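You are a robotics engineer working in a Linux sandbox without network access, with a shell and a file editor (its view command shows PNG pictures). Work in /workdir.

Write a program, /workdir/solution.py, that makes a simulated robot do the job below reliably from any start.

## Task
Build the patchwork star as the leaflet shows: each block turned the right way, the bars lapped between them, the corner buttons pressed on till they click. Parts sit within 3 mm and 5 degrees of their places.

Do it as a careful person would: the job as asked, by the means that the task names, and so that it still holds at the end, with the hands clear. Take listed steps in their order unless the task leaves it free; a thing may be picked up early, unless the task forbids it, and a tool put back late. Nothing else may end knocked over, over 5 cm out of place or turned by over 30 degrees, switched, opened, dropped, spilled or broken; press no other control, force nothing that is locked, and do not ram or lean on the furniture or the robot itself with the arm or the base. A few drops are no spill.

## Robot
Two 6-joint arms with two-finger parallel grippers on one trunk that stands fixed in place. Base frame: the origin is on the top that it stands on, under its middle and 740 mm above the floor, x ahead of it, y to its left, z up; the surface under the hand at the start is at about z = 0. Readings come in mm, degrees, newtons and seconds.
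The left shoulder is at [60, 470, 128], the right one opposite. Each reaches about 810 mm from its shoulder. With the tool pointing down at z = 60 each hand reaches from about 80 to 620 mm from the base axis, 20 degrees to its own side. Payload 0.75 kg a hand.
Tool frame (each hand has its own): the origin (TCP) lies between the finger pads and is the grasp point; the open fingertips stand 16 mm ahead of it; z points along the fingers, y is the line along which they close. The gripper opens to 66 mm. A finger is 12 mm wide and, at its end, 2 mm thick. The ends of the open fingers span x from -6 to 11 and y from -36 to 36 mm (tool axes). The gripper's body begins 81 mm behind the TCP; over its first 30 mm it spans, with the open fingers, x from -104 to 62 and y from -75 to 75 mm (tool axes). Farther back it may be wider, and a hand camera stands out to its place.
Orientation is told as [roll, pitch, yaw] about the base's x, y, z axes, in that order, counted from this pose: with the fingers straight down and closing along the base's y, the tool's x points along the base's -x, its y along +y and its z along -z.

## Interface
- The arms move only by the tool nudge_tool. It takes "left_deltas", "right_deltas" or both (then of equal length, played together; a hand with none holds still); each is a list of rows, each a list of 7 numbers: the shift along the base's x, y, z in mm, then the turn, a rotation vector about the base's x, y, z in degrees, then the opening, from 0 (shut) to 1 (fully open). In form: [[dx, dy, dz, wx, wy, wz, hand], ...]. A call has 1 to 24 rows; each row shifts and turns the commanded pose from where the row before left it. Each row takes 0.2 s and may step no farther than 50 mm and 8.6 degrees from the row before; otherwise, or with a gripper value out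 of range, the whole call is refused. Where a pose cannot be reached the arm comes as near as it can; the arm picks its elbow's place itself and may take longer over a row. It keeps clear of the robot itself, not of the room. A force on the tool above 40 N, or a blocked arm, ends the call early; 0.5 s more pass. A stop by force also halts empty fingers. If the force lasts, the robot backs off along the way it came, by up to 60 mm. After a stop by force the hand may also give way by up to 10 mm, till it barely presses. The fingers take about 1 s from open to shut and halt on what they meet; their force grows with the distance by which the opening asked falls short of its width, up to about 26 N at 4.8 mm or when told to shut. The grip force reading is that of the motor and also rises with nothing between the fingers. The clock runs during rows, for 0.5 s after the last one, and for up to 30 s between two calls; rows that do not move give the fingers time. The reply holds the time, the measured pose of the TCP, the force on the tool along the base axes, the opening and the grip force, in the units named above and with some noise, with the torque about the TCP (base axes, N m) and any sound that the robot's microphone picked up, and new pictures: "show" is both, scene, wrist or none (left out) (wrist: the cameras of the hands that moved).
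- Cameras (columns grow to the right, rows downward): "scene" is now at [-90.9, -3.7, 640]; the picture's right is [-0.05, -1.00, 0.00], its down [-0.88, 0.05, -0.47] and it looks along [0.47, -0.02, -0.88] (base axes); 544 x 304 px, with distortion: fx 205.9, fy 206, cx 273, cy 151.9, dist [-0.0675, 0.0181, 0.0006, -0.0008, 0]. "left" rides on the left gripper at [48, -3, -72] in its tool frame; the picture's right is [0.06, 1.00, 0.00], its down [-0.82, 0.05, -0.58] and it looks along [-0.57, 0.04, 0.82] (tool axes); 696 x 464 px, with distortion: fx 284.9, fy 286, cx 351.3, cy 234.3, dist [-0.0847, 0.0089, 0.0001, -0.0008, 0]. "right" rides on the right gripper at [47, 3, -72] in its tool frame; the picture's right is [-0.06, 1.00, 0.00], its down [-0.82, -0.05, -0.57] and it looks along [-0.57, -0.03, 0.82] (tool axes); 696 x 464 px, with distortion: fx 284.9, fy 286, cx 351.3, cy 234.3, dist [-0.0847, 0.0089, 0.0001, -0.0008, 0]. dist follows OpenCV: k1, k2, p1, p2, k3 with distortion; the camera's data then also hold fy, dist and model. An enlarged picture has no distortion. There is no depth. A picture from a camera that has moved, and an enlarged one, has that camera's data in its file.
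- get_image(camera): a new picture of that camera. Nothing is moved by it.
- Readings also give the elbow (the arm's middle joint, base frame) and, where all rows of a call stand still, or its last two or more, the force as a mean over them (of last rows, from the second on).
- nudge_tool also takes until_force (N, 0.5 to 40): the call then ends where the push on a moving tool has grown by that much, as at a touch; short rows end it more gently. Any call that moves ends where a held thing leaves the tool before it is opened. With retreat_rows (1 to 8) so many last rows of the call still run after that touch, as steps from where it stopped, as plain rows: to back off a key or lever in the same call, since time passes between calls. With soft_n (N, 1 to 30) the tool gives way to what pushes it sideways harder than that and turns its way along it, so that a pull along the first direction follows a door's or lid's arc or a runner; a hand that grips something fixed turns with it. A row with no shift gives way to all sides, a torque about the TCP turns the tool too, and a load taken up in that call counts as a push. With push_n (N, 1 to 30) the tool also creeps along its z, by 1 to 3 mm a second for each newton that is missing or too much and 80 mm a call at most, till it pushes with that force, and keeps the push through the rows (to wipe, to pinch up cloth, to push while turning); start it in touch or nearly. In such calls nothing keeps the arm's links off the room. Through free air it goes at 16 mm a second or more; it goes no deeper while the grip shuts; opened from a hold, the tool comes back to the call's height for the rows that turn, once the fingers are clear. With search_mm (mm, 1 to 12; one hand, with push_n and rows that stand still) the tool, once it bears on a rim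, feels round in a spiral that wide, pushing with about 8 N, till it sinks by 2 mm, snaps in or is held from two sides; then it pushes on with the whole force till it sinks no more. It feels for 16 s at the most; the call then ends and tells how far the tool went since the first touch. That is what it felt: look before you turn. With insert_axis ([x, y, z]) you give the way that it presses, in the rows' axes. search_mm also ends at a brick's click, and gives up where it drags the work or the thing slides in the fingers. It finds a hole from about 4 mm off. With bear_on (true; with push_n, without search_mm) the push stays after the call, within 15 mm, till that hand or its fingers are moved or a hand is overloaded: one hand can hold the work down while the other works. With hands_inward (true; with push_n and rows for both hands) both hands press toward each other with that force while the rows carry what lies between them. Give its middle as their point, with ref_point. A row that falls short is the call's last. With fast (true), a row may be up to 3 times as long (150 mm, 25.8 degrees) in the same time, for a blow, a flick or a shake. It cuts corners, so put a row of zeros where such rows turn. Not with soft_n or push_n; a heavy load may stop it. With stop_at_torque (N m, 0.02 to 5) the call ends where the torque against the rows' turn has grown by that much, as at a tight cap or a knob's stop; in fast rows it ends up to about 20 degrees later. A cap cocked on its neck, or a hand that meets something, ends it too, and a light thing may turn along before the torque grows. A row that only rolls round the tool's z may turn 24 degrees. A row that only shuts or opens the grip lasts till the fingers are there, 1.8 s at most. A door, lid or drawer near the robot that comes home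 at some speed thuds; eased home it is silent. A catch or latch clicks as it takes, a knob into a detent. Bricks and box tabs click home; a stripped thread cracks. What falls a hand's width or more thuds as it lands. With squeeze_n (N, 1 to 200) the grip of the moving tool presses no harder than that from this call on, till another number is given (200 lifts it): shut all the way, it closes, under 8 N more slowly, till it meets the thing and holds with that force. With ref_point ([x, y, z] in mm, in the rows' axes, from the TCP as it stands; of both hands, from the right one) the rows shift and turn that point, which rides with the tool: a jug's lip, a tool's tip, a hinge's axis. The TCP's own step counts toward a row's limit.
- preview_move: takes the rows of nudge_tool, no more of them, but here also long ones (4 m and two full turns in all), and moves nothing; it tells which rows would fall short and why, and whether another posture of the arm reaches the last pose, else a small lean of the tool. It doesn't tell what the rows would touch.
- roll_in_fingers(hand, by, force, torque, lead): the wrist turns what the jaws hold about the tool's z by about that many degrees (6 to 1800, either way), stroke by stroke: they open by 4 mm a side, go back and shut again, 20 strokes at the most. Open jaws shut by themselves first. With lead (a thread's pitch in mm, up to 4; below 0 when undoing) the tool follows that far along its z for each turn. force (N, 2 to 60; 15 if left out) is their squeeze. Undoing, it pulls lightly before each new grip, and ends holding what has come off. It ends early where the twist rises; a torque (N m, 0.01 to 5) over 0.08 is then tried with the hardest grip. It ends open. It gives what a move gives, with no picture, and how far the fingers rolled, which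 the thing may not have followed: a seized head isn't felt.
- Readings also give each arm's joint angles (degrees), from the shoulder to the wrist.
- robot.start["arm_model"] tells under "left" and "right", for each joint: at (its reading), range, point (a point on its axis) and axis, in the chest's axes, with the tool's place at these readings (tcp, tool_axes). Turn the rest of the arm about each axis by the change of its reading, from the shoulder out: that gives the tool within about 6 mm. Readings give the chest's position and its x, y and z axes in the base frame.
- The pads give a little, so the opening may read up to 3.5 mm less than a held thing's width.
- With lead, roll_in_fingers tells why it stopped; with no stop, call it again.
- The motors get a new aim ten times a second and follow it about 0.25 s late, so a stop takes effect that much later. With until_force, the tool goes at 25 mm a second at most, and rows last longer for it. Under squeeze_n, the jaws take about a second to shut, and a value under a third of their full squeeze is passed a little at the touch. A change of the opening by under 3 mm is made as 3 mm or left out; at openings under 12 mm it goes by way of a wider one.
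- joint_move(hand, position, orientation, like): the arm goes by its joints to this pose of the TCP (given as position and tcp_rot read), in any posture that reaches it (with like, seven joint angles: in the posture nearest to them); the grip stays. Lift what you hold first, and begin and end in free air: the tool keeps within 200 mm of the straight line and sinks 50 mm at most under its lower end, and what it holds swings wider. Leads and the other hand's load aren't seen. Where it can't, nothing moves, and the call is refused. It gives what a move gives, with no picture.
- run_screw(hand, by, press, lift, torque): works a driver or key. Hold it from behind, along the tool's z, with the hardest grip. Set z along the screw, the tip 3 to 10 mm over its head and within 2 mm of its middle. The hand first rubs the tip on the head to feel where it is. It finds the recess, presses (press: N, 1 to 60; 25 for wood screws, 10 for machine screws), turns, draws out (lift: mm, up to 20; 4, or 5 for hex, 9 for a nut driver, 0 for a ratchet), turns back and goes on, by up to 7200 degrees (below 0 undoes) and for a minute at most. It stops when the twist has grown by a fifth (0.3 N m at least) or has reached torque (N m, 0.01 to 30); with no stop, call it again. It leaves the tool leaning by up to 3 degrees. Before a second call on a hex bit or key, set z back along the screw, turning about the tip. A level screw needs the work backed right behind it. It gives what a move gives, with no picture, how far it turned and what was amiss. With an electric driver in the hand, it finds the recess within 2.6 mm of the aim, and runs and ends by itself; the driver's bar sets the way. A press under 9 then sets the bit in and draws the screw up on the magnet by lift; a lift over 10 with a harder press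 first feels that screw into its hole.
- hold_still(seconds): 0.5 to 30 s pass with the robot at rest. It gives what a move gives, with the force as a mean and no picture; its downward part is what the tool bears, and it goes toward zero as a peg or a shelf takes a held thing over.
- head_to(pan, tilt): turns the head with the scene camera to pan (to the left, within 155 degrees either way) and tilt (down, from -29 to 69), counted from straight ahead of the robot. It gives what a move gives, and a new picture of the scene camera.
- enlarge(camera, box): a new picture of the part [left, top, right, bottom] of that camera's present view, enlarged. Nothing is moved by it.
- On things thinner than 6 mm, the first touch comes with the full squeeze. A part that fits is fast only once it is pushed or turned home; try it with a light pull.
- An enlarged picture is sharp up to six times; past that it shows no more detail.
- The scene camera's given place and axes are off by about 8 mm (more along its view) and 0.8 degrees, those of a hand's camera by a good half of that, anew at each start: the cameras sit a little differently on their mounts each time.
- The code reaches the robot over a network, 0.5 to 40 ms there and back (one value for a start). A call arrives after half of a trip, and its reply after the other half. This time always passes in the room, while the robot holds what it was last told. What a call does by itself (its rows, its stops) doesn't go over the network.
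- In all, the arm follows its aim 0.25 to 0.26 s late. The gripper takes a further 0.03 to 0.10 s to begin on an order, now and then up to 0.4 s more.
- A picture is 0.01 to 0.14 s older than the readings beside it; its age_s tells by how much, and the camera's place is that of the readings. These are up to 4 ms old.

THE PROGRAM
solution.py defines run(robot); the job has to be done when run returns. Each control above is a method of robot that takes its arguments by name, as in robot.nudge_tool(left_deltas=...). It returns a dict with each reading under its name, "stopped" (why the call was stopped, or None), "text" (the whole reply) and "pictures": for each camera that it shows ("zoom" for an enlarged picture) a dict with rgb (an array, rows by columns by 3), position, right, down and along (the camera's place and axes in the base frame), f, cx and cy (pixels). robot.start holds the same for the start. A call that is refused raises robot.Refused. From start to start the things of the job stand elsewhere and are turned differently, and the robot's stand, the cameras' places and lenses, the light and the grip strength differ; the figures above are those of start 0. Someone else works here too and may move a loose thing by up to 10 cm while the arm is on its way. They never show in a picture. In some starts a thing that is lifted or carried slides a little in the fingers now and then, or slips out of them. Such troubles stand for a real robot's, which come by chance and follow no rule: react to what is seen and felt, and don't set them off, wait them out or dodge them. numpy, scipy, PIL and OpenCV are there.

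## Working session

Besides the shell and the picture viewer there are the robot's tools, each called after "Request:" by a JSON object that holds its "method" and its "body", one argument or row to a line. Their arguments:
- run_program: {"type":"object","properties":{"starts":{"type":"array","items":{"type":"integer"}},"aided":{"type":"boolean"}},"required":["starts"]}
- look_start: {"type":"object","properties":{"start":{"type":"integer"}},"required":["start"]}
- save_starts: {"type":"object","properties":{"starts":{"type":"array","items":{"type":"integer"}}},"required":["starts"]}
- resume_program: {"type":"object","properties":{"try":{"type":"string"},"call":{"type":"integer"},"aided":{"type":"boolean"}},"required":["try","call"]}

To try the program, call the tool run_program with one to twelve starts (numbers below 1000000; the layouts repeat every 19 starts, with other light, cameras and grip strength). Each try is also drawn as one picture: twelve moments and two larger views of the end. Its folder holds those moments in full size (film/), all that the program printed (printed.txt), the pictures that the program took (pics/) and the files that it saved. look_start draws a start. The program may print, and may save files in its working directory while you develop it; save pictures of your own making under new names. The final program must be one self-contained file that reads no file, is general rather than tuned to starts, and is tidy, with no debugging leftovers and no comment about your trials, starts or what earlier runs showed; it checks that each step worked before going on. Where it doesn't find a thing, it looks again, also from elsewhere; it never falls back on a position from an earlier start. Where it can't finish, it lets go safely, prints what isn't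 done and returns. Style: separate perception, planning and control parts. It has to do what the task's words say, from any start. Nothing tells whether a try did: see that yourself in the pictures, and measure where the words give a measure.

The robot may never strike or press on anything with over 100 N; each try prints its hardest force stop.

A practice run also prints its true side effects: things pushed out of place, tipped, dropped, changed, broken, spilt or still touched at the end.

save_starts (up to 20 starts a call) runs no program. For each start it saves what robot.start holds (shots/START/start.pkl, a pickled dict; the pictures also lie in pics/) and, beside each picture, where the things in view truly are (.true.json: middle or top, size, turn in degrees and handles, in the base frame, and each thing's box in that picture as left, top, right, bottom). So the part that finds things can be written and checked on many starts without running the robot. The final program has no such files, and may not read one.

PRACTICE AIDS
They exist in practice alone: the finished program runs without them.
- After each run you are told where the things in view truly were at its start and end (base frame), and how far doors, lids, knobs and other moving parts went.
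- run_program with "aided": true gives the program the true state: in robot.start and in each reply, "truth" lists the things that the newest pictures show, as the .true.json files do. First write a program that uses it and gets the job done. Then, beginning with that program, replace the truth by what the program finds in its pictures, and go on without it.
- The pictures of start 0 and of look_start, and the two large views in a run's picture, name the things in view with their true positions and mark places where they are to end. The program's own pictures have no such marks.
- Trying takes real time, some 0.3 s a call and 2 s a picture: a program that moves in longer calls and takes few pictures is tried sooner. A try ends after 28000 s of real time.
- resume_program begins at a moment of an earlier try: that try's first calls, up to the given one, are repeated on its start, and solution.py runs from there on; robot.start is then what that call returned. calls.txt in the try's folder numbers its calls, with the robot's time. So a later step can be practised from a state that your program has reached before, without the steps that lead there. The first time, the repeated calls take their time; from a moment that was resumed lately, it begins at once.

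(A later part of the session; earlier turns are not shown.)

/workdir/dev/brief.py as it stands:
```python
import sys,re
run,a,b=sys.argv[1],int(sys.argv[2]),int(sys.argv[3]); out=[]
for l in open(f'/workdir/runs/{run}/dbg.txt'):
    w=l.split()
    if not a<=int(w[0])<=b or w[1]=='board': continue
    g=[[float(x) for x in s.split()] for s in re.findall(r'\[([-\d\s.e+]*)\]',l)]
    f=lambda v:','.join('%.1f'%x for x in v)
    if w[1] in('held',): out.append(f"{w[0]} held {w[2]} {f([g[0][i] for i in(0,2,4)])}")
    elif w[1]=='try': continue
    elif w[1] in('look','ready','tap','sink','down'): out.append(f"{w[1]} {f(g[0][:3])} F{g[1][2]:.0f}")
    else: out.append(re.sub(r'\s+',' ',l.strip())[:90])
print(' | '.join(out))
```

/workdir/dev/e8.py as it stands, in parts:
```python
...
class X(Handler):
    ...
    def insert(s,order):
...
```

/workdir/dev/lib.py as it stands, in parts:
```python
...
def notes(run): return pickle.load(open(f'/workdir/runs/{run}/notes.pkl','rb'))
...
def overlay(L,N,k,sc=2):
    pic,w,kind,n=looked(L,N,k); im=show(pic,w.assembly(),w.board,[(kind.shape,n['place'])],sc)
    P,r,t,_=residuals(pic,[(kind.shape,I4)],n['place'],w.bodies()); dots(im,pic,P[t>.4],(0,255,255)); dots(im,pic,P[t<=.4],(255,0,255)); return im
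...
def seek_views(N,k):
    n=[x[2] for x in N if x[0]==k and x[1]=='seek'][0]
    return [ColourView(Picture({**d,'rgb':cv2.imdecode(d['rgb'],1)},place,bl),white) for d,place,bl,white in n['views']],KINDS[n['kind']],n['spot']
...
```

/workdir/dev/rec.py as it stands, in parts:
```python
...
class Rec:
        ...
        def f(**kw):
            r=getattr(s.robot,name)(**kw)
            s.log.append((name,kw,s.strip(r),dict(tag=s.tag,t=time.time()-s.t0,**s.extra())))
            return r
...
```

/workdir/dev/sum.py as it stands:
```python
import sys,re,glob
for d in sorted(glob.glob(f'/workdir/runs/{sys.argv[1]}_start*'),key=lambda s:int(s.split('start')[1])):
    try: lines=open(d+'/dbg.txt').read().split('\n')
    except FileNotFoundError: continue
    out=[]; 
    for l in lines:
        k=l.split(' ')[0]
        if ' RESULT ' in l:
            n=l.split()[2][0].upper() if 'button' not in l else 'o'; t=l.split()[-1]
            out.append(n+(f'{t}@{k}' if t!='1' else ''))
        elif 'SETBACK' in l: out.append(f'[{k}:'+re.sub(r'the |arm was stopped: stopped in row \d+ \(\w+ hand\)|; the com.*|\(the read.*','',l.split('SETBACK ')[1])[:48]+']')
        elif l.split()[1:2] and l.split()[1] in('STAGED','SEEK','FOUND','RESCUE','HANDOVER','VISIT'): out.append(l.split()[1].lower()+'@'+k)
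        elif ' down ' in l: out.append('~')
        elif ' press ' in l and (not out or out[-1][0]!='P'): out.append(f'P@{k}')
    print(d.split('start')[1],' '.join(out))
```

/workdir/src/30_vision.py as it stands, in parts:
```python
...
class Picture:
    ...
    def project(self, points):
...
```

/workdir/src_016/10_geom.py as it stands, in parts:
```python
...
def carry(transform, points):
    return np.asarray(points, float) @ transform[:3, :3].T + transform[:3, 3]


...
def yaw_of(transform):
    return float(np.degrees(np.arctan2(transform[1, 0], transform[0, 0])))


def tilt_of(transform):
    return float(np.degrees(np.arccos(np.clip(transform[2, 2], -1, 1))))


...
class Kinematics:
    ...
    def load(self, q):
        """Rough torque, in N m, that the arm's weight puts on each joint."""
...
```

Request:
{"method": "run_program", "body": {
  "starts": [210,211,212,213,214,215,216,217,218],
  "aided": true
}}

```text
start 210: the program ran to its end; ended at 1448 s after 793 calls; force stops 0; side effects: none; picture: runs/021_start210/film.png
truly, at the start (base frame, mm): patchwork board middle [345.0, 0.0, 25.0], turned -89.0 degrees; patchwork block middle [169.0, 199.0, 9.0], turned -73.0 degrees; patchwork block middle [332.0, 317.0, 9.0], turned -16.0 degrees; patchwork block middle [434.0, 421.0, 9.0], turned -78.0 degrees; patchwork block middle [228.0, 407.0, 9.0], turned 12.0 degrees; patchwork block middle [432.0, 175.0, 9.0], turned -179.0 degrees; patchwork block middle [178.0, 305.0, 9.0], turned -80.0 degrees; patchwork block middle [339.0, 219.0, 9.0], turned 35.0 degrees; patchwork block middle [307.0, 418.0, 9.0], turned -101.0 degrees; patchwork block middle [434.0, 315.0, 9.0], turned -4.0 degrees; light bar middle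 [283.0, -173.0, 14.0], turned 3.0 degrees; light bar middle [279.0, -223.0, 14.0], turned 0.0 degrees; light bar middle [315.0, -266.0, 14.0], turned -4.0 degrees; dark bar middle [301.0, -318.0, 14.0], turned 0.0 degrees; dark bar middle [230.0, -365.0, 14.0], turned -2.0 degrees; dark bar middle [321.0, -405.0, 14.0], turned 1.0 degrees
truly, at the end (base frame, mm): patchwork board middle [345.0, 0.0, 25.0], turned -89.0 degrees; patchwork block middle [345.0, 0.0, 21.0], turned 91.0 degrees; patchwork block middle [274.0, -1.0, 21.0], turned 91.0 degrees; patchwork block middle [344.0, 72.0, 21.0], turned 1.0 degrees; patchwork block middle [346.0, -71.0, 21.0], turned -179.0 degrees; patchwork block middle [416.0, 1.0, 21.0], turned -89.0 degrees; patchwork block middle [418.0, -70.0, 21.0], turned 1.0 degrees; patchwork block middle [273.0, 70.0, 21.0], turned -179.0 degrees; patchwork block middle [415.0, 73.0, 21.0], turned 90.0 degrees; patchwork block middle [276.0, -72.0, 21.0], turned -89.0 degrees; light bar middle [386.0, -1.0, 37.0], turned -90.0 degrees; light bar middle [310.0, -1.0, 26.0], turned -89.0 degrees; light bar middle [239.0, -2.0, 26.0], turned 91.0 degrees; dark bar middle [301.0, -318.0, 14.0], turned 0.0 degrees; dark bar middle [230.0, -365.0, 14.0], turned -2.0 degrees; dark bar middle [321.0, -405.0, 14.0], turned 1.0 degrees
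Setback: staged drop.
Setback: staged drop.
Setback: staged drop.
Setback: the light bar can't be gripped.
Setback: the light bar can't be gripped.
Setback: the light bar can't be gripped.
Setback: the light bar can't be gripped.
Setback: the light bar can't be gripped.
Setback: the light bar can't be gripped.
Setback: the light bar can't be gripped.
Setback: the light bar can't be gripped.
Setback: the light bar can't be gripped.
Setback: the light bar can't be gripped.
Setback: the light bar can't be gripped.
Setback: the light bar can't be gripped.
Not in place: light bar, dark bar, dark bar, dark bar, dark bar, button, button, button, button.
real time 2021

start 211: the program ran to its end; ended at 1177 s after 804 calls; force stops 0; side effects: none; picture: runs/021_start211/film.png
truly, at the start (base frame, mm): patchwork board middle [385.0, -11.0, 25.0], turned -89.0 degrees; patchwork block middle [286.0, 191.0, 9.0], turned -72.0 degrees; patchwork block middle [404.0, 282.0, 9.0], turned 5.0 degrees; patchwork block middle [488.0, 379.0, 9.0], turned -89.0 degrees; patchwork block middle [193.0, 305.0, 9.0], turned 5.0 degrees; patchwork block middle [501.0, 184.0, 9.0], turned -169.0 degrees; patchwork block middle [297.0, 313.0, 9.0], turned -78.0 degrees; patchwork block middle [423.0, 205.0, 9.0], turned -178.0 degrees; patchwork block middle [334.0, 411.0, 9.0], turned -100.0 degrees; patchwork block middle [500.0, 291.0, 9.0], turned -6.0 degrees; light bar middle [352.0, -173.0, 14.0], turned -3.0 degrees; light bar middle [392.0, -229.0, 14.0], turned 0.0 degrees; light bar middle [376.0, -269.0, 14.0], turned 3.0 degrees; dark bar middle [390.0, -314.0, 14.0], turned 0.0 degrees; dark bar middle [380.0, -354.0, 14.0], turned 0.0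 degrees; dark bar middle [332.0, -399.0, 14.0], turned -1.0 degrees
truly, at the end (base frame, mm): patchwork board middle [385.0, -10.0, 25.0], turned -89.0 degrees; patchwork block middle [385.0, -10.0, 21.0], turned 1.0 degrees; patchwork block middle [386.0, -81.0, 21.0], turned -179.0 degrees; patchwork block middle [383.0, 61.0, 21.0], turned 1.0 degrees; patchwork block middle [314.0, -11.0, 21.0], turned 91.0 degrees; patchwork block middle [456.0, -8.0, 21.0], turned -89.0 degrees; patchwork block middle [312.0, 60.0, 21.0], turned -179.0 degrees; patchwork block middle [457.0, -80.0, 21.0], turned 1.0 degrees; patchwork block middle [455.0, 63.0, 21.0], turned 91.0 degrees; patchwork block middle [315.0, -82.0, 21.0], turned -89.0 degrees; light bar middle [278.0, -12.0, 26.0], turned 91.0 degrees; light bar middle [420.0, -9.0, 26.0], turned -89.0 degrees; light bar middle [349.0, -11.0, 26.0], turned -89.0 degrees; dark bar middle [385.0, -45.0, 26.0], turned -179.0 degrees; dark bar middle [384.0, 26.0, 26.0], turned -179.0 degrees; dark bar middle [383.0, 97.0, 26.0], turned -179.0 degrees
Setback: staged drop.
The star is finished.
real time 1616

start 212: the program ran to its end; ended at 1586 s after 1039 calls; force stops 0; side effects: none; picture: runs/021_start212/film.png
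truly, at the start (base frame, mm): patchwork board middle [392.0, -104.0, 25.0], turned 175.0 degrees; patchwork block middle [245.0, 98.0, 9.0], turned -100.0 degrees; patchwork block middle [382.0, 190.0, 9.0], turned 3.0 degrees; patchwork block middle [499.0, 312.0, 9.0], turned 136.0 degrees; patchwork block middle [256.0, 302.0, 9.0], turned 16.0 degrees; patchwork block middle [481.0, 106.0, 9.0], turned -164.0 degrees; patchwork block middle [271.0, 206.0, 9.0], turned -121.0 degrees; patchwork block middle [387.0, 80.0, 9.0], turned 159.0 degrees; patchwork block middle [382.0, 330.0, 9.0], turned -57.0 degrees; patchwork block middle [453.0, 185.0, 9.0], turned 2.0 degrees; light bar middle [376.0, -261.0, 14.0], turned -1.0 degrees; light bar middle [369.0, -305.0, 14.0], turned -2.0 degrees; light bar middle [367.0, -361.0, 14.0], turned -7.0 degrees; dark bar middle [362.0, -416.0, 14.0], turned -2.0 degrees; dark bar middle [363.0, -466.0, 14.0], turned -1.0 degrees; dark bar middle [355.0, -521.0, 14.0], turned -7.0 degrees
truly, at the end (base frame, mm): patchwork board middle [391.0, -105.0, 25.0], turned 175.0 degrees; patchwork block middle [391.0, -104.0, 21.0], turned 176.0 degrees; patchwork block middle [462.0, -110.0, 21.0], turned -94.0 degrees; patchwork block middle [320.0, -99.0, 21.0], turned 86.0 degrees; patchwork block middle [385.0, -176.0, 21.0], turned 176.0 degrees; patchwork block middle [396.0, -34.0, 21.0], turned -4.0 degrees; patchwork block middle [315.0, -170.0, 21.0], turned -94.0 degrees; patchwork block middle [456.0, -181.0, 21.0], turned -4.0 degrees; patchwork block middle [326.0, -28.0, 21.0], turned 176.0 degrees; patchwork block middle [467.0, -39.0, 21.0], turned 86.0 degrees; light bar middle [388.0, -140.0, 26.0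], turned 175.0 degrees; light bar middle [393.0, -69.0, 26.0], turned 175.0 degrees; light bar middle [399.0, 2.0, 26.0], turned 176.0 degrees; dark bar middle [285.0, -96.0, 26.0], turned 86.0 degrees; dark bar middle [355.0, -102.0, 26.0], turned 86.0 degrees; dark bar middle [497.0, -113.0, 26.0], turned 85.0 degrees
Setback: the red block is not where it was.
Setback: staged drop.
Setback: the right arm was stopped: stopped in row 8 (right hand): the held thing left the tool; the commanded pose is now the measured one.
Setback: staged drop.
Setback: staged drop.
The star is finished.
real time 2198

start 213: the program ran to its end; ended at 1264 s after 881 calls; force stops 0; side effects: none; picture: runs/021_start213/film.png
truly, at the start (base frame, mm): patchwork board middle [325.0, 29.0, 25.0], turned -90.0 degrees; patchwork block middle [259.0, 220.0, 9.0], turned -94.0 degrees; patchwork block middle [343.0, 295.0, 9.0], turned 11.0 degrees; patchwork block middle [413.0, 395.0, 9.0], turned -93.0 degrees; patchwork block middle [143.0, 316.0, 9.0], turned -2.0 degrees; patchwork block middle [418.0, 203.0, 9.0], turned 176.0 degrees; patchwork block middle [242.0, 328.0, 9.0], turned -83.0 degrees; patchwork block middle [337.0, 201.0, 9.0], turned 178.0 degrees; patchwork block middle [327.0, 434.0, 9.0], turned 27.0 degrees; patchwork block middle [425.0, 291.0, 9.0], turned -1.0 degrees; light bar middle [303.0, -161.0, 14.0], turned 2.0 degrees; light bar middle [318.0, -224.0, 14.0], turned -3.0 degrees; light bar middle [330.0, -262.0, 14.0], turned 0.0 degrees; dark bar middle [316.0, -305.0, 14.0], turned -4.0 degrees; dark bar middle [337.0, -359.0, 14.0], turned -3.0 degrees; dark bar middle [330.0, -400.0, 14.0], turned 0.0 degrees
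truly, at the end (base frame, mm): patchwork board middle [324.0, 29.0, 25.0], turned -90.0 degrees; patchwork block middle [324.0, 28.0, 21.0], turned 180.0 degrees; patchwork block middle [253.0, 29.0, 21.0], turned 90.0 degrees; patchwork block middle [324.0, 99.0, 21.0], turned 0.0 degrees; patchwork block middle [324.0, -42.0, 21.0], turned 180.0 degrees; patchwork block middle [395.0, 28.0, 21.0], turned -90.0 degrees; patchwork block middle [395.0, -43.0, 21.0], turned 0.0 degrees; patchwork block middle [395.0, 99.0, 21.0], turned 90.0 degrees; patchwork block middle [253.0, 100.0, 21.0], turned 180.0 degrees; patchwork block middle [252.0, -42.0, 21.0], turned -90.0 degrees; light bar middle [217.0, 29.0, 26.0], turned 90.0 degrees; light bar middle [289.0, 29.0, 26.0], turned 90.0 degrees; light bar middle [360.0, 28.0, 26.0], turned -90.0 degrees; dark bar middle [324.0, -78.0, 26.0], turned 180.0 degrees; dark bar middle [324.0, 64.0, 26.0], turned 0.0 degrees; dark bar middle [324.0, 135.0, 26.0], turned 180.0 degrees
Setback: staged drop.
Setback: staged drop.
Setback: staged drop.
The star is finished.
real time 1813

start 214: the program ran to its end; ended at 770 s after 439 calls; force stops 0; side effects: none; picture: runs/021_start214/film.png
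truly, at the start (base frame, mm): patchwork board middle [397.0, 124.0, 25.0], turned -92.0 degrees; patchwork block middle [204.0, 254.0, 9.0], turned -22.0 degrees; patchwork block middle [400.0, 385.0, 9.0], turned -2.0 degrees; patchwork block middle [495.0, 525.0, 9.0], turned -117.0 degrees; patchwork block middle [208.0, 408.0, 9.0], turned 14.0 degrees; patchwork block middle [468.0, 309.0, 9.0], turned -175.0 degrees; patchwork block middle [314.0, 386.0, 9.0], turned -101.0 degrees; patchwork block middle [367.0, 304.0, 9.0], turned 174.0 degrees; patchwork block middle [316.0, 476.0, 9.0], turned -54.0 degrees; patchwork block middle [487.0, 389.0, 9.0], turned 5.0 degrees; light bar middle [356.0, -72.0, 14.0], turned -2.0 degrees; light bar middle [375.0, -116.0, 14.0], turned -3.0 degrees; light bar middle [362.0, -158.0, 14.0], turned 1.0 degrees; dark bar middle [346.0, -207.0, 14.0], turned 3.0 degrees; dark bar middle [370.0, -257.0, 14.0], turned -1.0 degrees; dark bar middle [380.0, -300.0, 14.0], turned 0.0 degrees
truly, at the end (base frame, mm): patchwork board middle [372.0, 70.0, 25.0], turned -93.0 degrees; patchwork block middle [371.0, 70.0, 21.0], turned 87.0 degrees; patchwork block middle [375.0, 141.0, 21.0], turned -3.0 degrees; patchwork block middle [443.0, 66.0, 21.0], turned -93.0 degrees; patchwork block middle [368.0, -1.0, 21.0], turned 177.0 degrees; patchwork block middle [300.0, 74.0, 21.0], turned 87.0 degrees; patchwork block middle [447.0, 137.0, 21.0], turned 87.0 degrees; patchwork block middle [305.0, 145.0, 21.0], turned 177.0 degrees; patchwork block middle [297.0, 3.0, 21.0], turned -92.0 degrees; patchwork block middle [439.0, -5.0, 21.0], turned -3.0 degrees; light bar middle [356.0, -72.0, 14.0], turned -2.0 degrees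; light bar middle [242.0, 12.0, 37.0], turned 140.0 degrees; light bar middle [362.0, -158.0, 14.0], turned 1.0 degrees; dark bar middle [346.0, -207.0, 14.0], turned 3.0 degrees; dark bar middle [370.0, -257.0, 14.0], turned -1.0 degrees; dark bar middle [380.0, -300.0, 14.0], turned 0.0 degrees
Setback: staged drop.
Setback: the left hand finds no free way.
Setback: the left hand finds no free way.
Setback: the left hand finds no free way.
Setback: the left hand finds no free way.
Setback: the left hand finds no free way.
Setback: the left hand finds no free way.
Setback: the left hand finds no free way.
Setback: the left hand finds no free way.
Setback: the left hand finds no free way.
Setback: the left hand finds no free way.
Setback: the left hand finds no free way.
Setback: the left hand finds no free way.
Not in place: light bar, light bar, light bar, dark bar, dark bar, dark bar, dark bar, button, button, button, button.
real time 1133

start 215: the program ran to its end; ended at 1457 s after 922 calls; force stops 0; side effects: none; picture: runs/021_start215/film.png
truly, at the start (base frame, mm): patchwork board middle [395.0, 106.0, 25.0], turned -82.0 degrees; patchwork block middle [200.0, 282.0, 9.0], turned -116.0 degrees; patchwork block middle [390.0, 396.0, 9.0], turned 7.0 degrees; patchwork block middle [487.0, 532.0, 9.0], turned -103.0 degrees; patchwork block middle [215.0, 480.0, 9.0], turned -12.0 degrees; patchwork block middle [498.0, 307.0, 9.0], turned 174.0 degrees; patchwork block middle [262.0, 388.0, 9.0], turned -110.0 degrees; patchwork block middle [354.0, 309.0, 9.0], turned 176.0 degrees; patchwork block middle [331.0, 521.0, 9.0], turned -103.0 degrees; patchwork block middle [468.0, 432.0, 9.0], turned 2.0 degrees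; light bar middle [361.0, -66.0, 14.0], turned 5.0 degrees; light bar middle [326.0, -114.0, 14.0], turned -2.0 degrees; light bar middle [369.0, -159.0, 14.0], turned -1.0 degrees; dark bar middle [333.0, -207.0, 14.0], turned -5.0 degrees; dark bar middle [378.0, -259.0, 14.0], turned 0.0 degrees; dark bar middle [391.0, -325.0, 14.0], turned 3.0 degrees
truly, at the end (base frame, mm): patchwork board middle [395.0, 107.0, 25.0], turned -82.0 degrees; patchwork block middle [394.0, 106.0, 21.0], turned 98.0 degrees; patchwork block middle [385.0, 177.0, 21.0], turned 8.0 degrees; patchwork block middle [465.0, 117.0, 21.0], turned -82.0 degrees; patchwork block middle [405.0, 36.0, 21.0], turned -172.0 degrees; patchwork block middle [324.0, 97.0, 21.0], turned 98.0 degrees; patchwork block middle [475.0, 46.0, 21.0], turned 8.0 degrees; patchwork block middle [314.0, 167.0, 21.0], turned -172.0 degrees; patchwork block middle [455.0, 187.0, 21.0], turned 98.0 degrees; patchwork block middle [335.0, 26.0, 21.0], turned -82.0 degrees; light bar middle [430.0, 111.0, 26.0], turned 98.0 degrees; light bar middle [360.0, 101.0, 26.0], turned -82.0 degrees; light bar middle [289.0, 91.0, 26.0], turned 98.0 degrees; dark bar middle [410.0, 1.0, 26.0], turned -172.0 degrees; dark bar middle [390.0, 142.0, 26.0], turned -172.0 degrees; dark bar middle [379.0, 212.0, 26.0], turned 8.0 degrees
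Setback: staged drop.
Setback: staged drop.
The star is finished.
real time 2045

start 216: the program ran to its end; ended at 2771 s after 2235 calls; force stops 0; side effects: none; picture: runs/021_start216/film.png
truly, at the start (base frame, mm): patchwork board middle [401.0, 32.0, 25.0], turned -89.0 degrees; patchwork block middle [202.0, 152.0, 9.0], turned -101.0 degrees; patchwork block middle [369.0, 274.0, 9.0], turned 1.0 degrees; patchwork block middle [469.0, 426.0, 9.0], turned -100.0 degrees; patchwork block middle [256.0, 398.0, 9.0], turned -26.0 degrees; patchwork block middle [480.0, 212.0, 9.0], turned 178.0 degrees; patchwork block middle [196.0, 289.0, 9.0], turned -100.0 degrees; patchwork block middle [294.0, 221.0, 9.0], turned 169.0 degrees; patchwork block middle [336.0, 399.0, 9.0], turned -86.0 degrees; patchwork block middle [469.0, 295.0, 9.0], turned -2.0 degrees; light bar middle [348.0, -151.0, 14.0], turned 12.0 degrees; light bar middle [347.0, -217.0, 14.0], turned -4.0 degrees; light bar middle [382.0, -261.0, 14.0], turned 0.0 degrees; dark bar middle [343.0, -300.0, 14.0], turned -2.0 degrees; dark bar middle [413.0, -338.0, 14.0], turned -1.0 degrees; dark bar middle [280.0, -385.0, 14.0], turned -5.0 degrees
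truly, at the end (base frame, mm): patchwork board middle [402.0, 32.0, 25.0], turned -89.0 degrees; patchwork block middle [402.0, 32.0, 21.0], turned 1.0 degrees; patchwork block middle [331.0, 31.0, 21.0], turned 91.0 degrees; patchwork block middle [400.0, 103.0, 21.0], turned 1.0 degrees; patchwork block middle [403.0, -39.0, 21.0], turned -179.0 degrees; patchwork block middle [472.0, 34.0, 21.0], turned -89.0 degrees; patchwork block middle [471.0, 105.0, 21.0], turned 91.0 degrees; patchwork block middle [330.0, 102.0, 21.0], turned -179.0 degrees; patchwork block middle [474.0, -38.0, 21.0], turned 1.0 degrees; patchwork block middle [332.0, -40.0, 21.0], turned -89.0 degrees; light bar middle [366.0, 31.0, 26.0], turned -89.0 degrees; light bar middle [295.0, 30.0, 26.0], turned -89.0 degrees; light bar middle [437.0, 33.0, 26.0], turned 91.0 degrees; dark bar middle [400.0, 139.0, 26.0], turned -179.0 degrees; dark bar middle [406.0, -3.0, 54.0], turned -179.0 degrees; dark bar middle [403.0, -4.0, 26.0], turned -179.0 degrees
Setback: staged drop.
Setback: staged drop.
Setback: staged drop.
Setback: the dark bar does not go in.
Setback: the dark bar does not go in.
Setback: the dark bar does not go in.
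Setback: the dark bar does not go in.
Setback: the dark bar does not go in.
Setback: the dark bar does not go in.
Setback: the dark bar does not go in.
Setback: the dark bar does not go in.
Setback: the dark bar does not go in.
Setback: the dark bar does not go in.
Setback: something is in the way of the dark bar.
Not in place: dark bar, button, button, button, button.
real time 4556

start 217: the program ran to its end; ended at 1465 s after 967 calls; force stops 0; side effects: none; picture: runs/021_start217/film.png
truly, at the start (base frame, mm): patchwork board middle [371.0, 123.0, 25.0], turned -96.0 degrees; patchwork block middle [273.0, 301.0, 9.0], turned -89.0 degrees; patchwork block middle [401.0, 393.0, 9.0], turned -6.0 degrees; patchwork block middle [485.0, 485.0, 9.0], turned -156.0 degrees; patchwork block middle [293.0, 487.0, 9.0], turned -7.0 degrees; patchwork block middle [469.0, 305.0, 9.0], turned -171.0 degrees; patchwork block middle [271.0, 403.0, 9.0], turned -87.0 degrees; patchwork block middle [382.0, 315.0, 9.0], turned -177.0 degrees; patchwork block middle [371.0, 529.0, 9.0], turned -98.0 degrees; patchwork block middle [484.0, 405.0, 9.0], turned 4.0 degrees; light bar middle [342.0, -71.0, 14.0], turned -4.0 degrees; light bar middle [373.0, -117.0, 14.0], turned -1.0 degrees; light bar middle [406.0, -167.0, 14.0], turned -2.0 degrees; dark bar middle [365.0, -212.0, 14.0], turned -2.0 degrees; dark bar middle [367.0, -252.0, 14.0], turned 2.0 degrees; dark bar middle [356.0, -318.0, 14.0], turned -3.0 degrees
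truly, at the end (base frame, mm): patchwork board middle [371.0, 122.0, 25.0], turned -97.0 degrees; patchwork block middle [371.0, 123.0, 21.0], turned 83.0 degrees; patchwork block middle [301.0, 131.0, 21.0], turned 83.0 degrees; patchwork block middle [380.0, 193.0, 21.0], turned -7.0 degrees; patchwork block middle [363.0, 52.0, 21.0], turned 173.0 degrees; patchwork block middle [442.0, 114.0, 21.0], turned -97.0 degrees; patchwork block middle [434.0, 44.0, 21.0], turned -7.0 degrees; patchwork block middle [450.0, 185.0, 21.0], turned 84.0 degrees; patchwork block middle [309.0, 201.0, 21.0], turned 174.0 degrees; patchwork block middle [293.0, 60.0, 21.0], turned -96.0 degrees; light bar middle [265.0, 135.0, 26.0], turned 83.0 degrees; light bar middle [336.0, 127.0, 26.0], turned 83.0 degrees; light bar middle [406.0, 118.0, 26.0], turned 83.0 degrees; dark bar middle [375.0, 158.0, 26.0], turned 173.0 degrees; dark bar middle [367.0, 87.0, 26.0], turned -7.0 degrees; dark bar middle [383.0, 228.0, 26.0], turned -6.0 degrees
Setback: the red block is not where it was.
Setback: the left arm was stopped: stopped in row 1 (left hand): the held thing left the tool; the commanded pose is now the measured one.
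Setback: staged drop.
Setback: staged drop.
Setback: staged drop.
Setback: the left arm was stopped: stopped in row 4 (left hand): the held thing left the tool; the commanded pose is now the measured one.
The star is finished.
real time 2011

start 218: the program ran to its end; ended at 1696 s after 1086 calls; force stops 0; side effects: none; picture: runs/021_start218/film.png
truly, at the start (base frame, mm): patchwork board middle [393.0, 93.0, 25.0], turned -93.0 degrees; patchwork block middle [243.0, 291.0, 9.0], turned 163.0 degrees; patchwork block middle [383.0, 377.0, 9.0], turned 0.0 degrees; patchwork block middle [493.0, 504.0, 9.0], turned -100.0 degrees; patchwork block middle [301.0, 488.0, 9.0], turned 20.0 degrees; patchwork block middle [464.0, 273.0, 9.0], turned -168.0 degrees; patchwork block middle [196.0, 382.0, 9.0], turned -109.0 degrees; patchwork block middle [346.0, 270.0, 9.0], turned 165.0 degrees; patchwork block middle [402.0, 491.0, 9.0], turned -93.0 degrees; patchwork block middle [456.0, 393.0, 9.0], turned 5.0 degrees; light bar middle [376.0, -74.0, 14.0], turned 0.0 degrees; light bar middle [303.0, -119.0, 14.0], turned -2.0 degrees; light bar middle [388.0, -168.0, 14.0], turned 0.0 degrees; dark bar middle [400.0, -219.0, 14.0], turned -1.0 degrees; dark bar middle [368.0, -255.0, 14.0], turned -180.0 degrees; dark bar middle [417.0, -320.0, 14.0], turned -10.0 degrees
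truly, at the end (base frame, mm): patchwork board middle [394.0, 93.0, 25.0], turned -93.0 degrees; patchwork block middle [393.0, 94.0, 21.0], turned -93.0 degrees; patchwork block middle [390.0, 23.0, 21.0], turned 177.0 degrees; patchwork block middle [464.0, 90.0, 21.0], turned -92.0 degrees; patchwork block middle [323.0, 97.0, 21.0], turned 87.0 degrees; patchwork block middle [397.0, 164.0, 21.0], turned -3.0 degrees; patchwork block middle [319.0, 26.0, 21.0], turned -93.0 degrees; patchwork block middle [468.0, 161.0, 21.0], turned 87.0 degrees; patchwork block middle [326.0, 168.0, 21.0], turned 177.0 degrees; patchwork block middle [461.0, 19.0, 21.0], turned -3.0 degrees; light bar middle [429.0, 92.0, 26.0], turned -93.0 degrees; light bar middle [287.0, 99.0, 26.0], turned -93.0 degrees; light bar middle [358.0, 95.0, 26.0], turned 87.0 degrees; dark bar middle [391.0, 58.0, 26.0], turned 177.0 degrees; dark bar middle [395.0, 129.0, 26.0], turned -3.0 degrees; dark bar middle [388.0, -13.0, 26.0], turned 177.0 degrees
Setback: the teal block is not where it was.
Setback: staged drop.
Setback: staged drop.
Setback: the right arm was stopped: stopped in row 9 (right hand): the held thing left the tool; the commanded pose is now the measured one.
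Setback: staged drop.
Setback: the left arm was stopped: stopped in row 9 (left hand): the held thing left the tool; the commanded pose is now the measured one.
The star is finished.
real time 2370
```

```bash
cd /workdir && python3 dev/sum.py 021 | cut -c1-520; python3 - <<'EOF'
import sys; sys.path.insert(0,'/workdir/dev'); from lib import *
rows=[]
for st,i in ((210,-1),(214,-1),(216,None)):
    N=notes(f'021_start{st}'); F=[(x[0],x[2]['place']) for x in N if x[1]=='found']
    k,P=F[i] if i else [f for f in F if f[0]<900][-1]
    views,kind,spot=seek_views(N,k); print(st,k,carry(P,kind.middle),round(tilt_of(P)),round(yaw_of(P)),P[:3,2])
    row=[]
    for v in views:
        pic=v.picture; ctr=pic.project([carry(P,kind.middle)])[0]; sc=1.05
        M=np.array([[1,0,-(ctr[0]-200/sc)],[0,1,-(ctr[1]-150/sc)]])*sc
        row.append(cv2.warpAffine(u8(pic.rgb)[:,:,::-1].copy(),M,(400,300),flags=cv2.INTER_CUBIC))
    rows.append(np.hstack(row))
cv2.imwrite('tmp/a.png',np.vstack(rows))
EOF
```

```text
210 T R R T Y T R ~ R staged@285 [287:staged drop] seek@307 found@313 ~ T staged@363 [365:staged drop] seek@384 found@388 rescue@388 handover@396 ~ L L staged@496 [498:staged drop] seek@517 found@523 [523:light bar can't be gripped] seek@543 found@548 [548:light bar can't be gripped] seek@568 found@572 [572:light bar can't be gripped] seek@591 found@596 [596:light bar can't be gripped] seek@616 found@621 [621:light bar can't be gripped] seek@641 found@646 [646:light bar can't be gripped] seek@666 found@671 [671:lig
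211 T R R3@138 T Y ~ T ~ R ~ T ~ R2@367 L L L D staged@507 [509:staged drop] seek@528 found@532 rescue@532 ~ D D D o o o o2@791
212 T2@86 T Y ~ T ~ R ~ R ~ R ~ [328:red block is not where it was] seek@347 found@351 R2@382 ~ T staged@437 [439:staged drop] seek@458 found@464 rescue@464 handover@473 ~ L L [573:right : held thing left tool] seek@593 found@597 staged@608 [610:staged drop] seek@630 found@634 rescue@634 ~ L staged@706 [708:staged drop] seek@727 found@731 rescue@731 handover@739 ~ D D D D o o o o
213 staged@65 [67:staged drop] seek@86 found@91 rescue@91 ~ T staged@153 [155:staged drop] seek@174 found@179 rescue@179 ~ R R T Y T2@327 R R2@382 ~ T L L L staged@519 [521:staged drop] seek@541 found@545 visit@545 P@557 D ~ D3@703 ~ D o o o2@841 o
214 T R R Y T T R R T staged@328 [330:staged drop] seek@349 found@354 rescue@354 [368:left hand finds no free way] [373:left hand finds no free way] [378:left hand finds no free way] [383:left hand finds no free way] [388:left hand finds no free way] [393:left hand finds no free way] [398:left hand finds no free way] [403:left hand finds no free way] [408:left hand finds no free way] [413:left hand finds no free way] [418:left hand finds no free way] [423:left hand finds no free way]
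215 T R R T Y T R R T ~ L ~ L ~ L D2@482 staged@497 [499:staged drop] seek@518 found@523 rescue@523 handover@531 ~ D ~ staged@630 [632:staged drop] seek@651 found@656 rescue@656 handover@664 ~ seek@710 found@715 D ~ D o o o o
216 T R R2@128 T Y T R ~ R ~ T3@317 L staged@357 [359:staged drop] seek@378 found@383 rescue@383 handover@393 ~ staged@439 [441:staged drop] seek@460 found@465 rescue@465 ~ L ~ L D D3@688 ~ D staged@753 [755:staged drop] seek@774 found@780 rescue@780 handover@790 ~ [949:dark bar does not go in] ~ [1090:dark bar does not go in] ~ [1232:dark bar does not go in] ~ [1369:dark bar does not go in] ~ [1501:dark bar does not go in] ~ [1639:dark bar does not go in] ~ [1765:dark bar does not go in] ~ [1903:dark bar does not 
217 T [88:red block is not where it was] seek@107 found@112 R R Y T T R R T [321:left : held thing left tool] seek@341 found@347 rescue@347 handover@357 ~ L ~ L ~ L staged@530 [532:staged drop] seek@551 found@556 rescue@556 ~ D staged@632 [634:staged drop] seek@653 found@657 D ~ D staged@757 [759:staged drop] seek@778 found@783 D o o [880:left : held thing left tool] seek@899 found@903 o o
218 [59:teal block is not where it was] seek@78 found@83 staged@96 [98:staged drop] seek@117 found@122 rescue@122 ~ T R R Y T T R R T6@414 ~ L ~ L ~ L staged@569 [571:staged drop] seek@591 found@595 rescue@595 handover@605 [606:right : held thing left tool] seek@626 found@632 rescue@632 handover@642 ~ staged@690 [692:staged drop] seek@712 found@718 rescue@718 [726:left : held thing left tool] seek@745 found@750 rescue@750 handover@760 ~ D D ~ D ~ D o o o o
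210 789 [394.95   2.35  37.06] 61 90 [ 0.88 -0.01  0.48]
214 354 [246.31  16.89  36.99] 14 141 [-0.25  0.01  0.97]
216 780 [ 280.17 -120.48    6.67] 89 1 [ 0.02 -1.    0.02]
```

View /workdir/tmp/a.png

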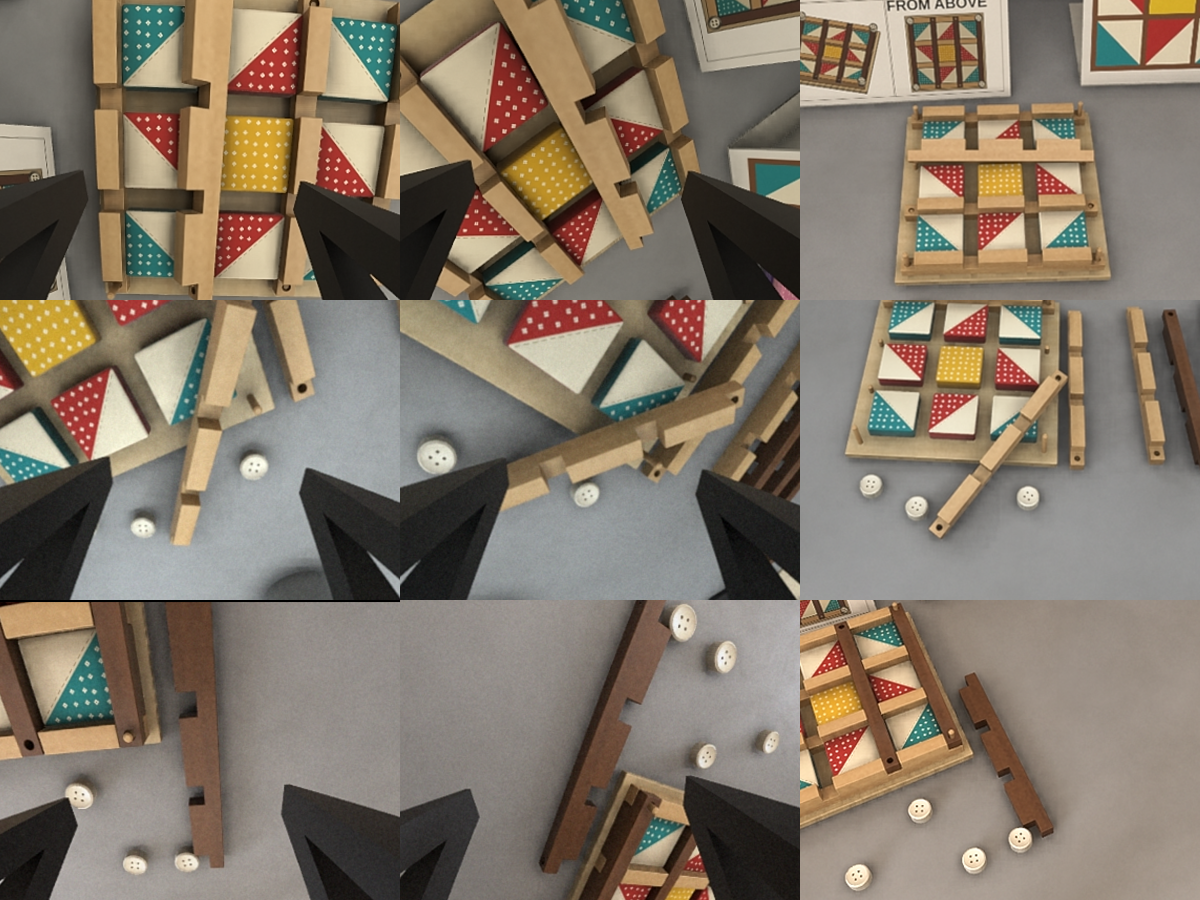

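```bash
cd /workdir && python3 dev/brief.py 021_start214 354 374 | cut -c1-900; echo; python3 dev/brief.py 021_start216 805 900 | cut -c1-2600; grep -E 'MOVE' runs/021_start216/dbg.txt | tail -13 | cut -c1-100; python3 - <<'EOF'
import sys; sys.path.insert(0,'/workdir/dev'); from lib import *
L=load('021_start216'); N=notes('021_start216')
ks=[x[2]['k'] for x in N if x[1]=='look' and 830<x[0]<880]; print(ks)
cv2.imwrite('tmp/a.png',np.hstack([overlay(L,N,k,1) for k in ks[1:3]]))
EOF
```

```text
354 FOUND True [246.31 16.89 36.99] 14 | 354 SURVEY 11 11 | 354 RESCUE left light bar [246.31 16.89 36.99] cost 4.78 room 14.0 pad [ 0. 0. 21.] dir [- | 356 hover 0.96 1.0 [ 0.52 0.23 -0.41 0.26 -0.25 0.13] | 358 hover 0.98 1.0 [-0.11 -0.21 0.67 -0.23 0.16 -0.04] | 360 at part [-0.85 0.28 0.06 0.16 0.13 0.09] [0. 0.2 1. ] | 361 gripped 15.0 [-0.5 0.5 3.5] | 363 held 0.97 -0.2,0.4,0.2 | 368 PUT 140 (array([130., -30., 0.]), 0, np.float64(1.2709942172106032)) | 368 SETBACK the left hand finds no free way | 373 PUT 140 (array([130., -30., 0.]), 0, np.float64(1.2709942172106032)) | 373 SETBACK the left hand finds no free way

805 held 0.97 -0.1,2.4,0.2 | 810 PUT 841 (array([190., 0., 0.]), 0, np.float64(1.3055920804331835)) | 813 held 0.98 -0.2,-0.3,0.2 | down 0.6,-0.5,2.2 F12 | 828 SURVEY 5 5 | 828 MOVE left dark bar [188.43 -0.27] [-35.5 0. ] lean 10 reach 586 | 830 hover 1.0 1.0 [-1.15 0.74 -0.05 0. 0.02 0.27] | 833 hover 1.0 1.0 [-0.08 -0.22 -0.01 -0. 0.05 -0.01] | 835 at part [ 0.3 0.59 0.06 -0.17 0.24 -0.05] [-0.7 3.9 0.1] | 836 gripped 15.2 [-1.2 2.4 0.3] | 838 held 0.99 -0.0,-0.1,0.1 | 840 held 0.99 0.0,0.1,-0.0 | look -1.6,0.9,62.5 F-2 | 845 head 0.93 | 845 held 0.98 1.0,-0.4,0.1 | look 0.8,-1.0,36.5 F-2 | ready 0.4,-0.4,29.8 F-2 | tap -0.2,0.3,28.4 F4 | tap -0.2,0.6,28.4 F1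 | tap -0.6,1.0,28.8 F7 | tap -1.7,2.7,29.2 F5 | 853 head 0.93 | 853 held 0.99 0.2,0.4,-0.9 | look -1.1,2.8,28.1 F5 | 856 head 0.93 | 856 held 0.98 0.2,0.0,0.1 | look -1.4,3.0,38.1 F-0 | 860 head 0.94 | 860 held 0.99 0.0,-0.2,-0.1 | look -0.8,0.4,36.2 F-1 | ready -0.2,0.5,29.8 F-1 | tap -0.8,1.4,28.6 F8 | tap -0.7,1.6,28.6 F3 | tap -0.8,1.7,28.6 F8 | tap -0.8,1.8,28.5 F10 | 868 head 0.94 | 868 held 0.97 -0.3,1.8,0.2 | look -1.2,1.4,30.9 F10 | 872 head 0.93 | 872 held 0.98 -0.1,-0.4,-0.2 | look 0.7,2.1,38.5 F-1 | ready 1.7,0.3,29.9 F0 | tap 1.6,0.6,29.5 F7 | tap 1.4,0.8,29.7 F10 | 878 head 0.94 | 878 held 0.98 0.2,-1.3,-0.5 | look 1.7,1.1,28.1 F10 | 881 head 0.94 | 881 held 1.0 -0.1,0.0,-0.0 | look 2.4,0.7,35.1 F-1 | 885 head 0.93 | 885 held 1.0 -0.0,-0.1,-0.0 | look -2.0,-1.1,37.2 F-1 | ready -0.7,-1.1,27.7 F6 | tap -1.2,-0.6,28.0 F11 | 890 head 0.93 | 890 held 0.99 0.1,-0.0,-0.5 | look -1.1,-0.6,28.1 F10 | 893 head 0.94 | 893 held 1.0 0.3,-0.0,0.1 | look 1.3,-1.5,32.8 F0 | 897 head 0.93 | 897 held 0.99 -0.4,0.2,-0.0 | look -1.5,0.7,38.9 F-0 | ready -0.8,0.6,29.9 F-2 | tap -1.0,0.0,28.3 F1
709 MOVE left dark bar [ 99.71 -29.65] [-106.5    0. ] lean 10 reach 478
742 MOVE right dark bar [ 417.66 -336.28] None lean 10 reach 442
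828 MOVE left dark bar [188.43  -0.27] [-35.5   0. ] lean 10 reach 586
968 MOVE right dark bar [190.06  -1.32] [-35.5   0. ] lean 12 reach 583
1109 MOVE right dark bar [189.16   3.13] [-35.5   0. ] lean 10 reach 583
1252 MOVE left dark bar [189.72   2.81] [-35.5   0. ] lean 10 reach 586
1388 MOVE right dark bar [189.75  -1.2 ] [-35.5   0. ] lean 22 reach 583
1521 MOVE left dark bar [190.13   2.23] [-35.5   0. ] lean 22 reach 586
1659 MOVE right dark bar [190.38  -0.51] [-35.5   0. ] lean 12 reach 583
1784 MOVE left dark bar [188.22   3.18] [-35.5   0. ] lean 12 reach 586
1922 MOVE right dark bar [189.33   1.38] [-35.5   0. ] lean 10 reach 583
2061 MOVE left dark bar [189.77   1.45] [-35.5   0. ] lean 10 reach 586
2200 MOVE right dark bar [190.07  -1.23] [-35.5   0. ] lean 22 reach 583
[840, 844, 852, 855, 859, 867, 871, 877]
```

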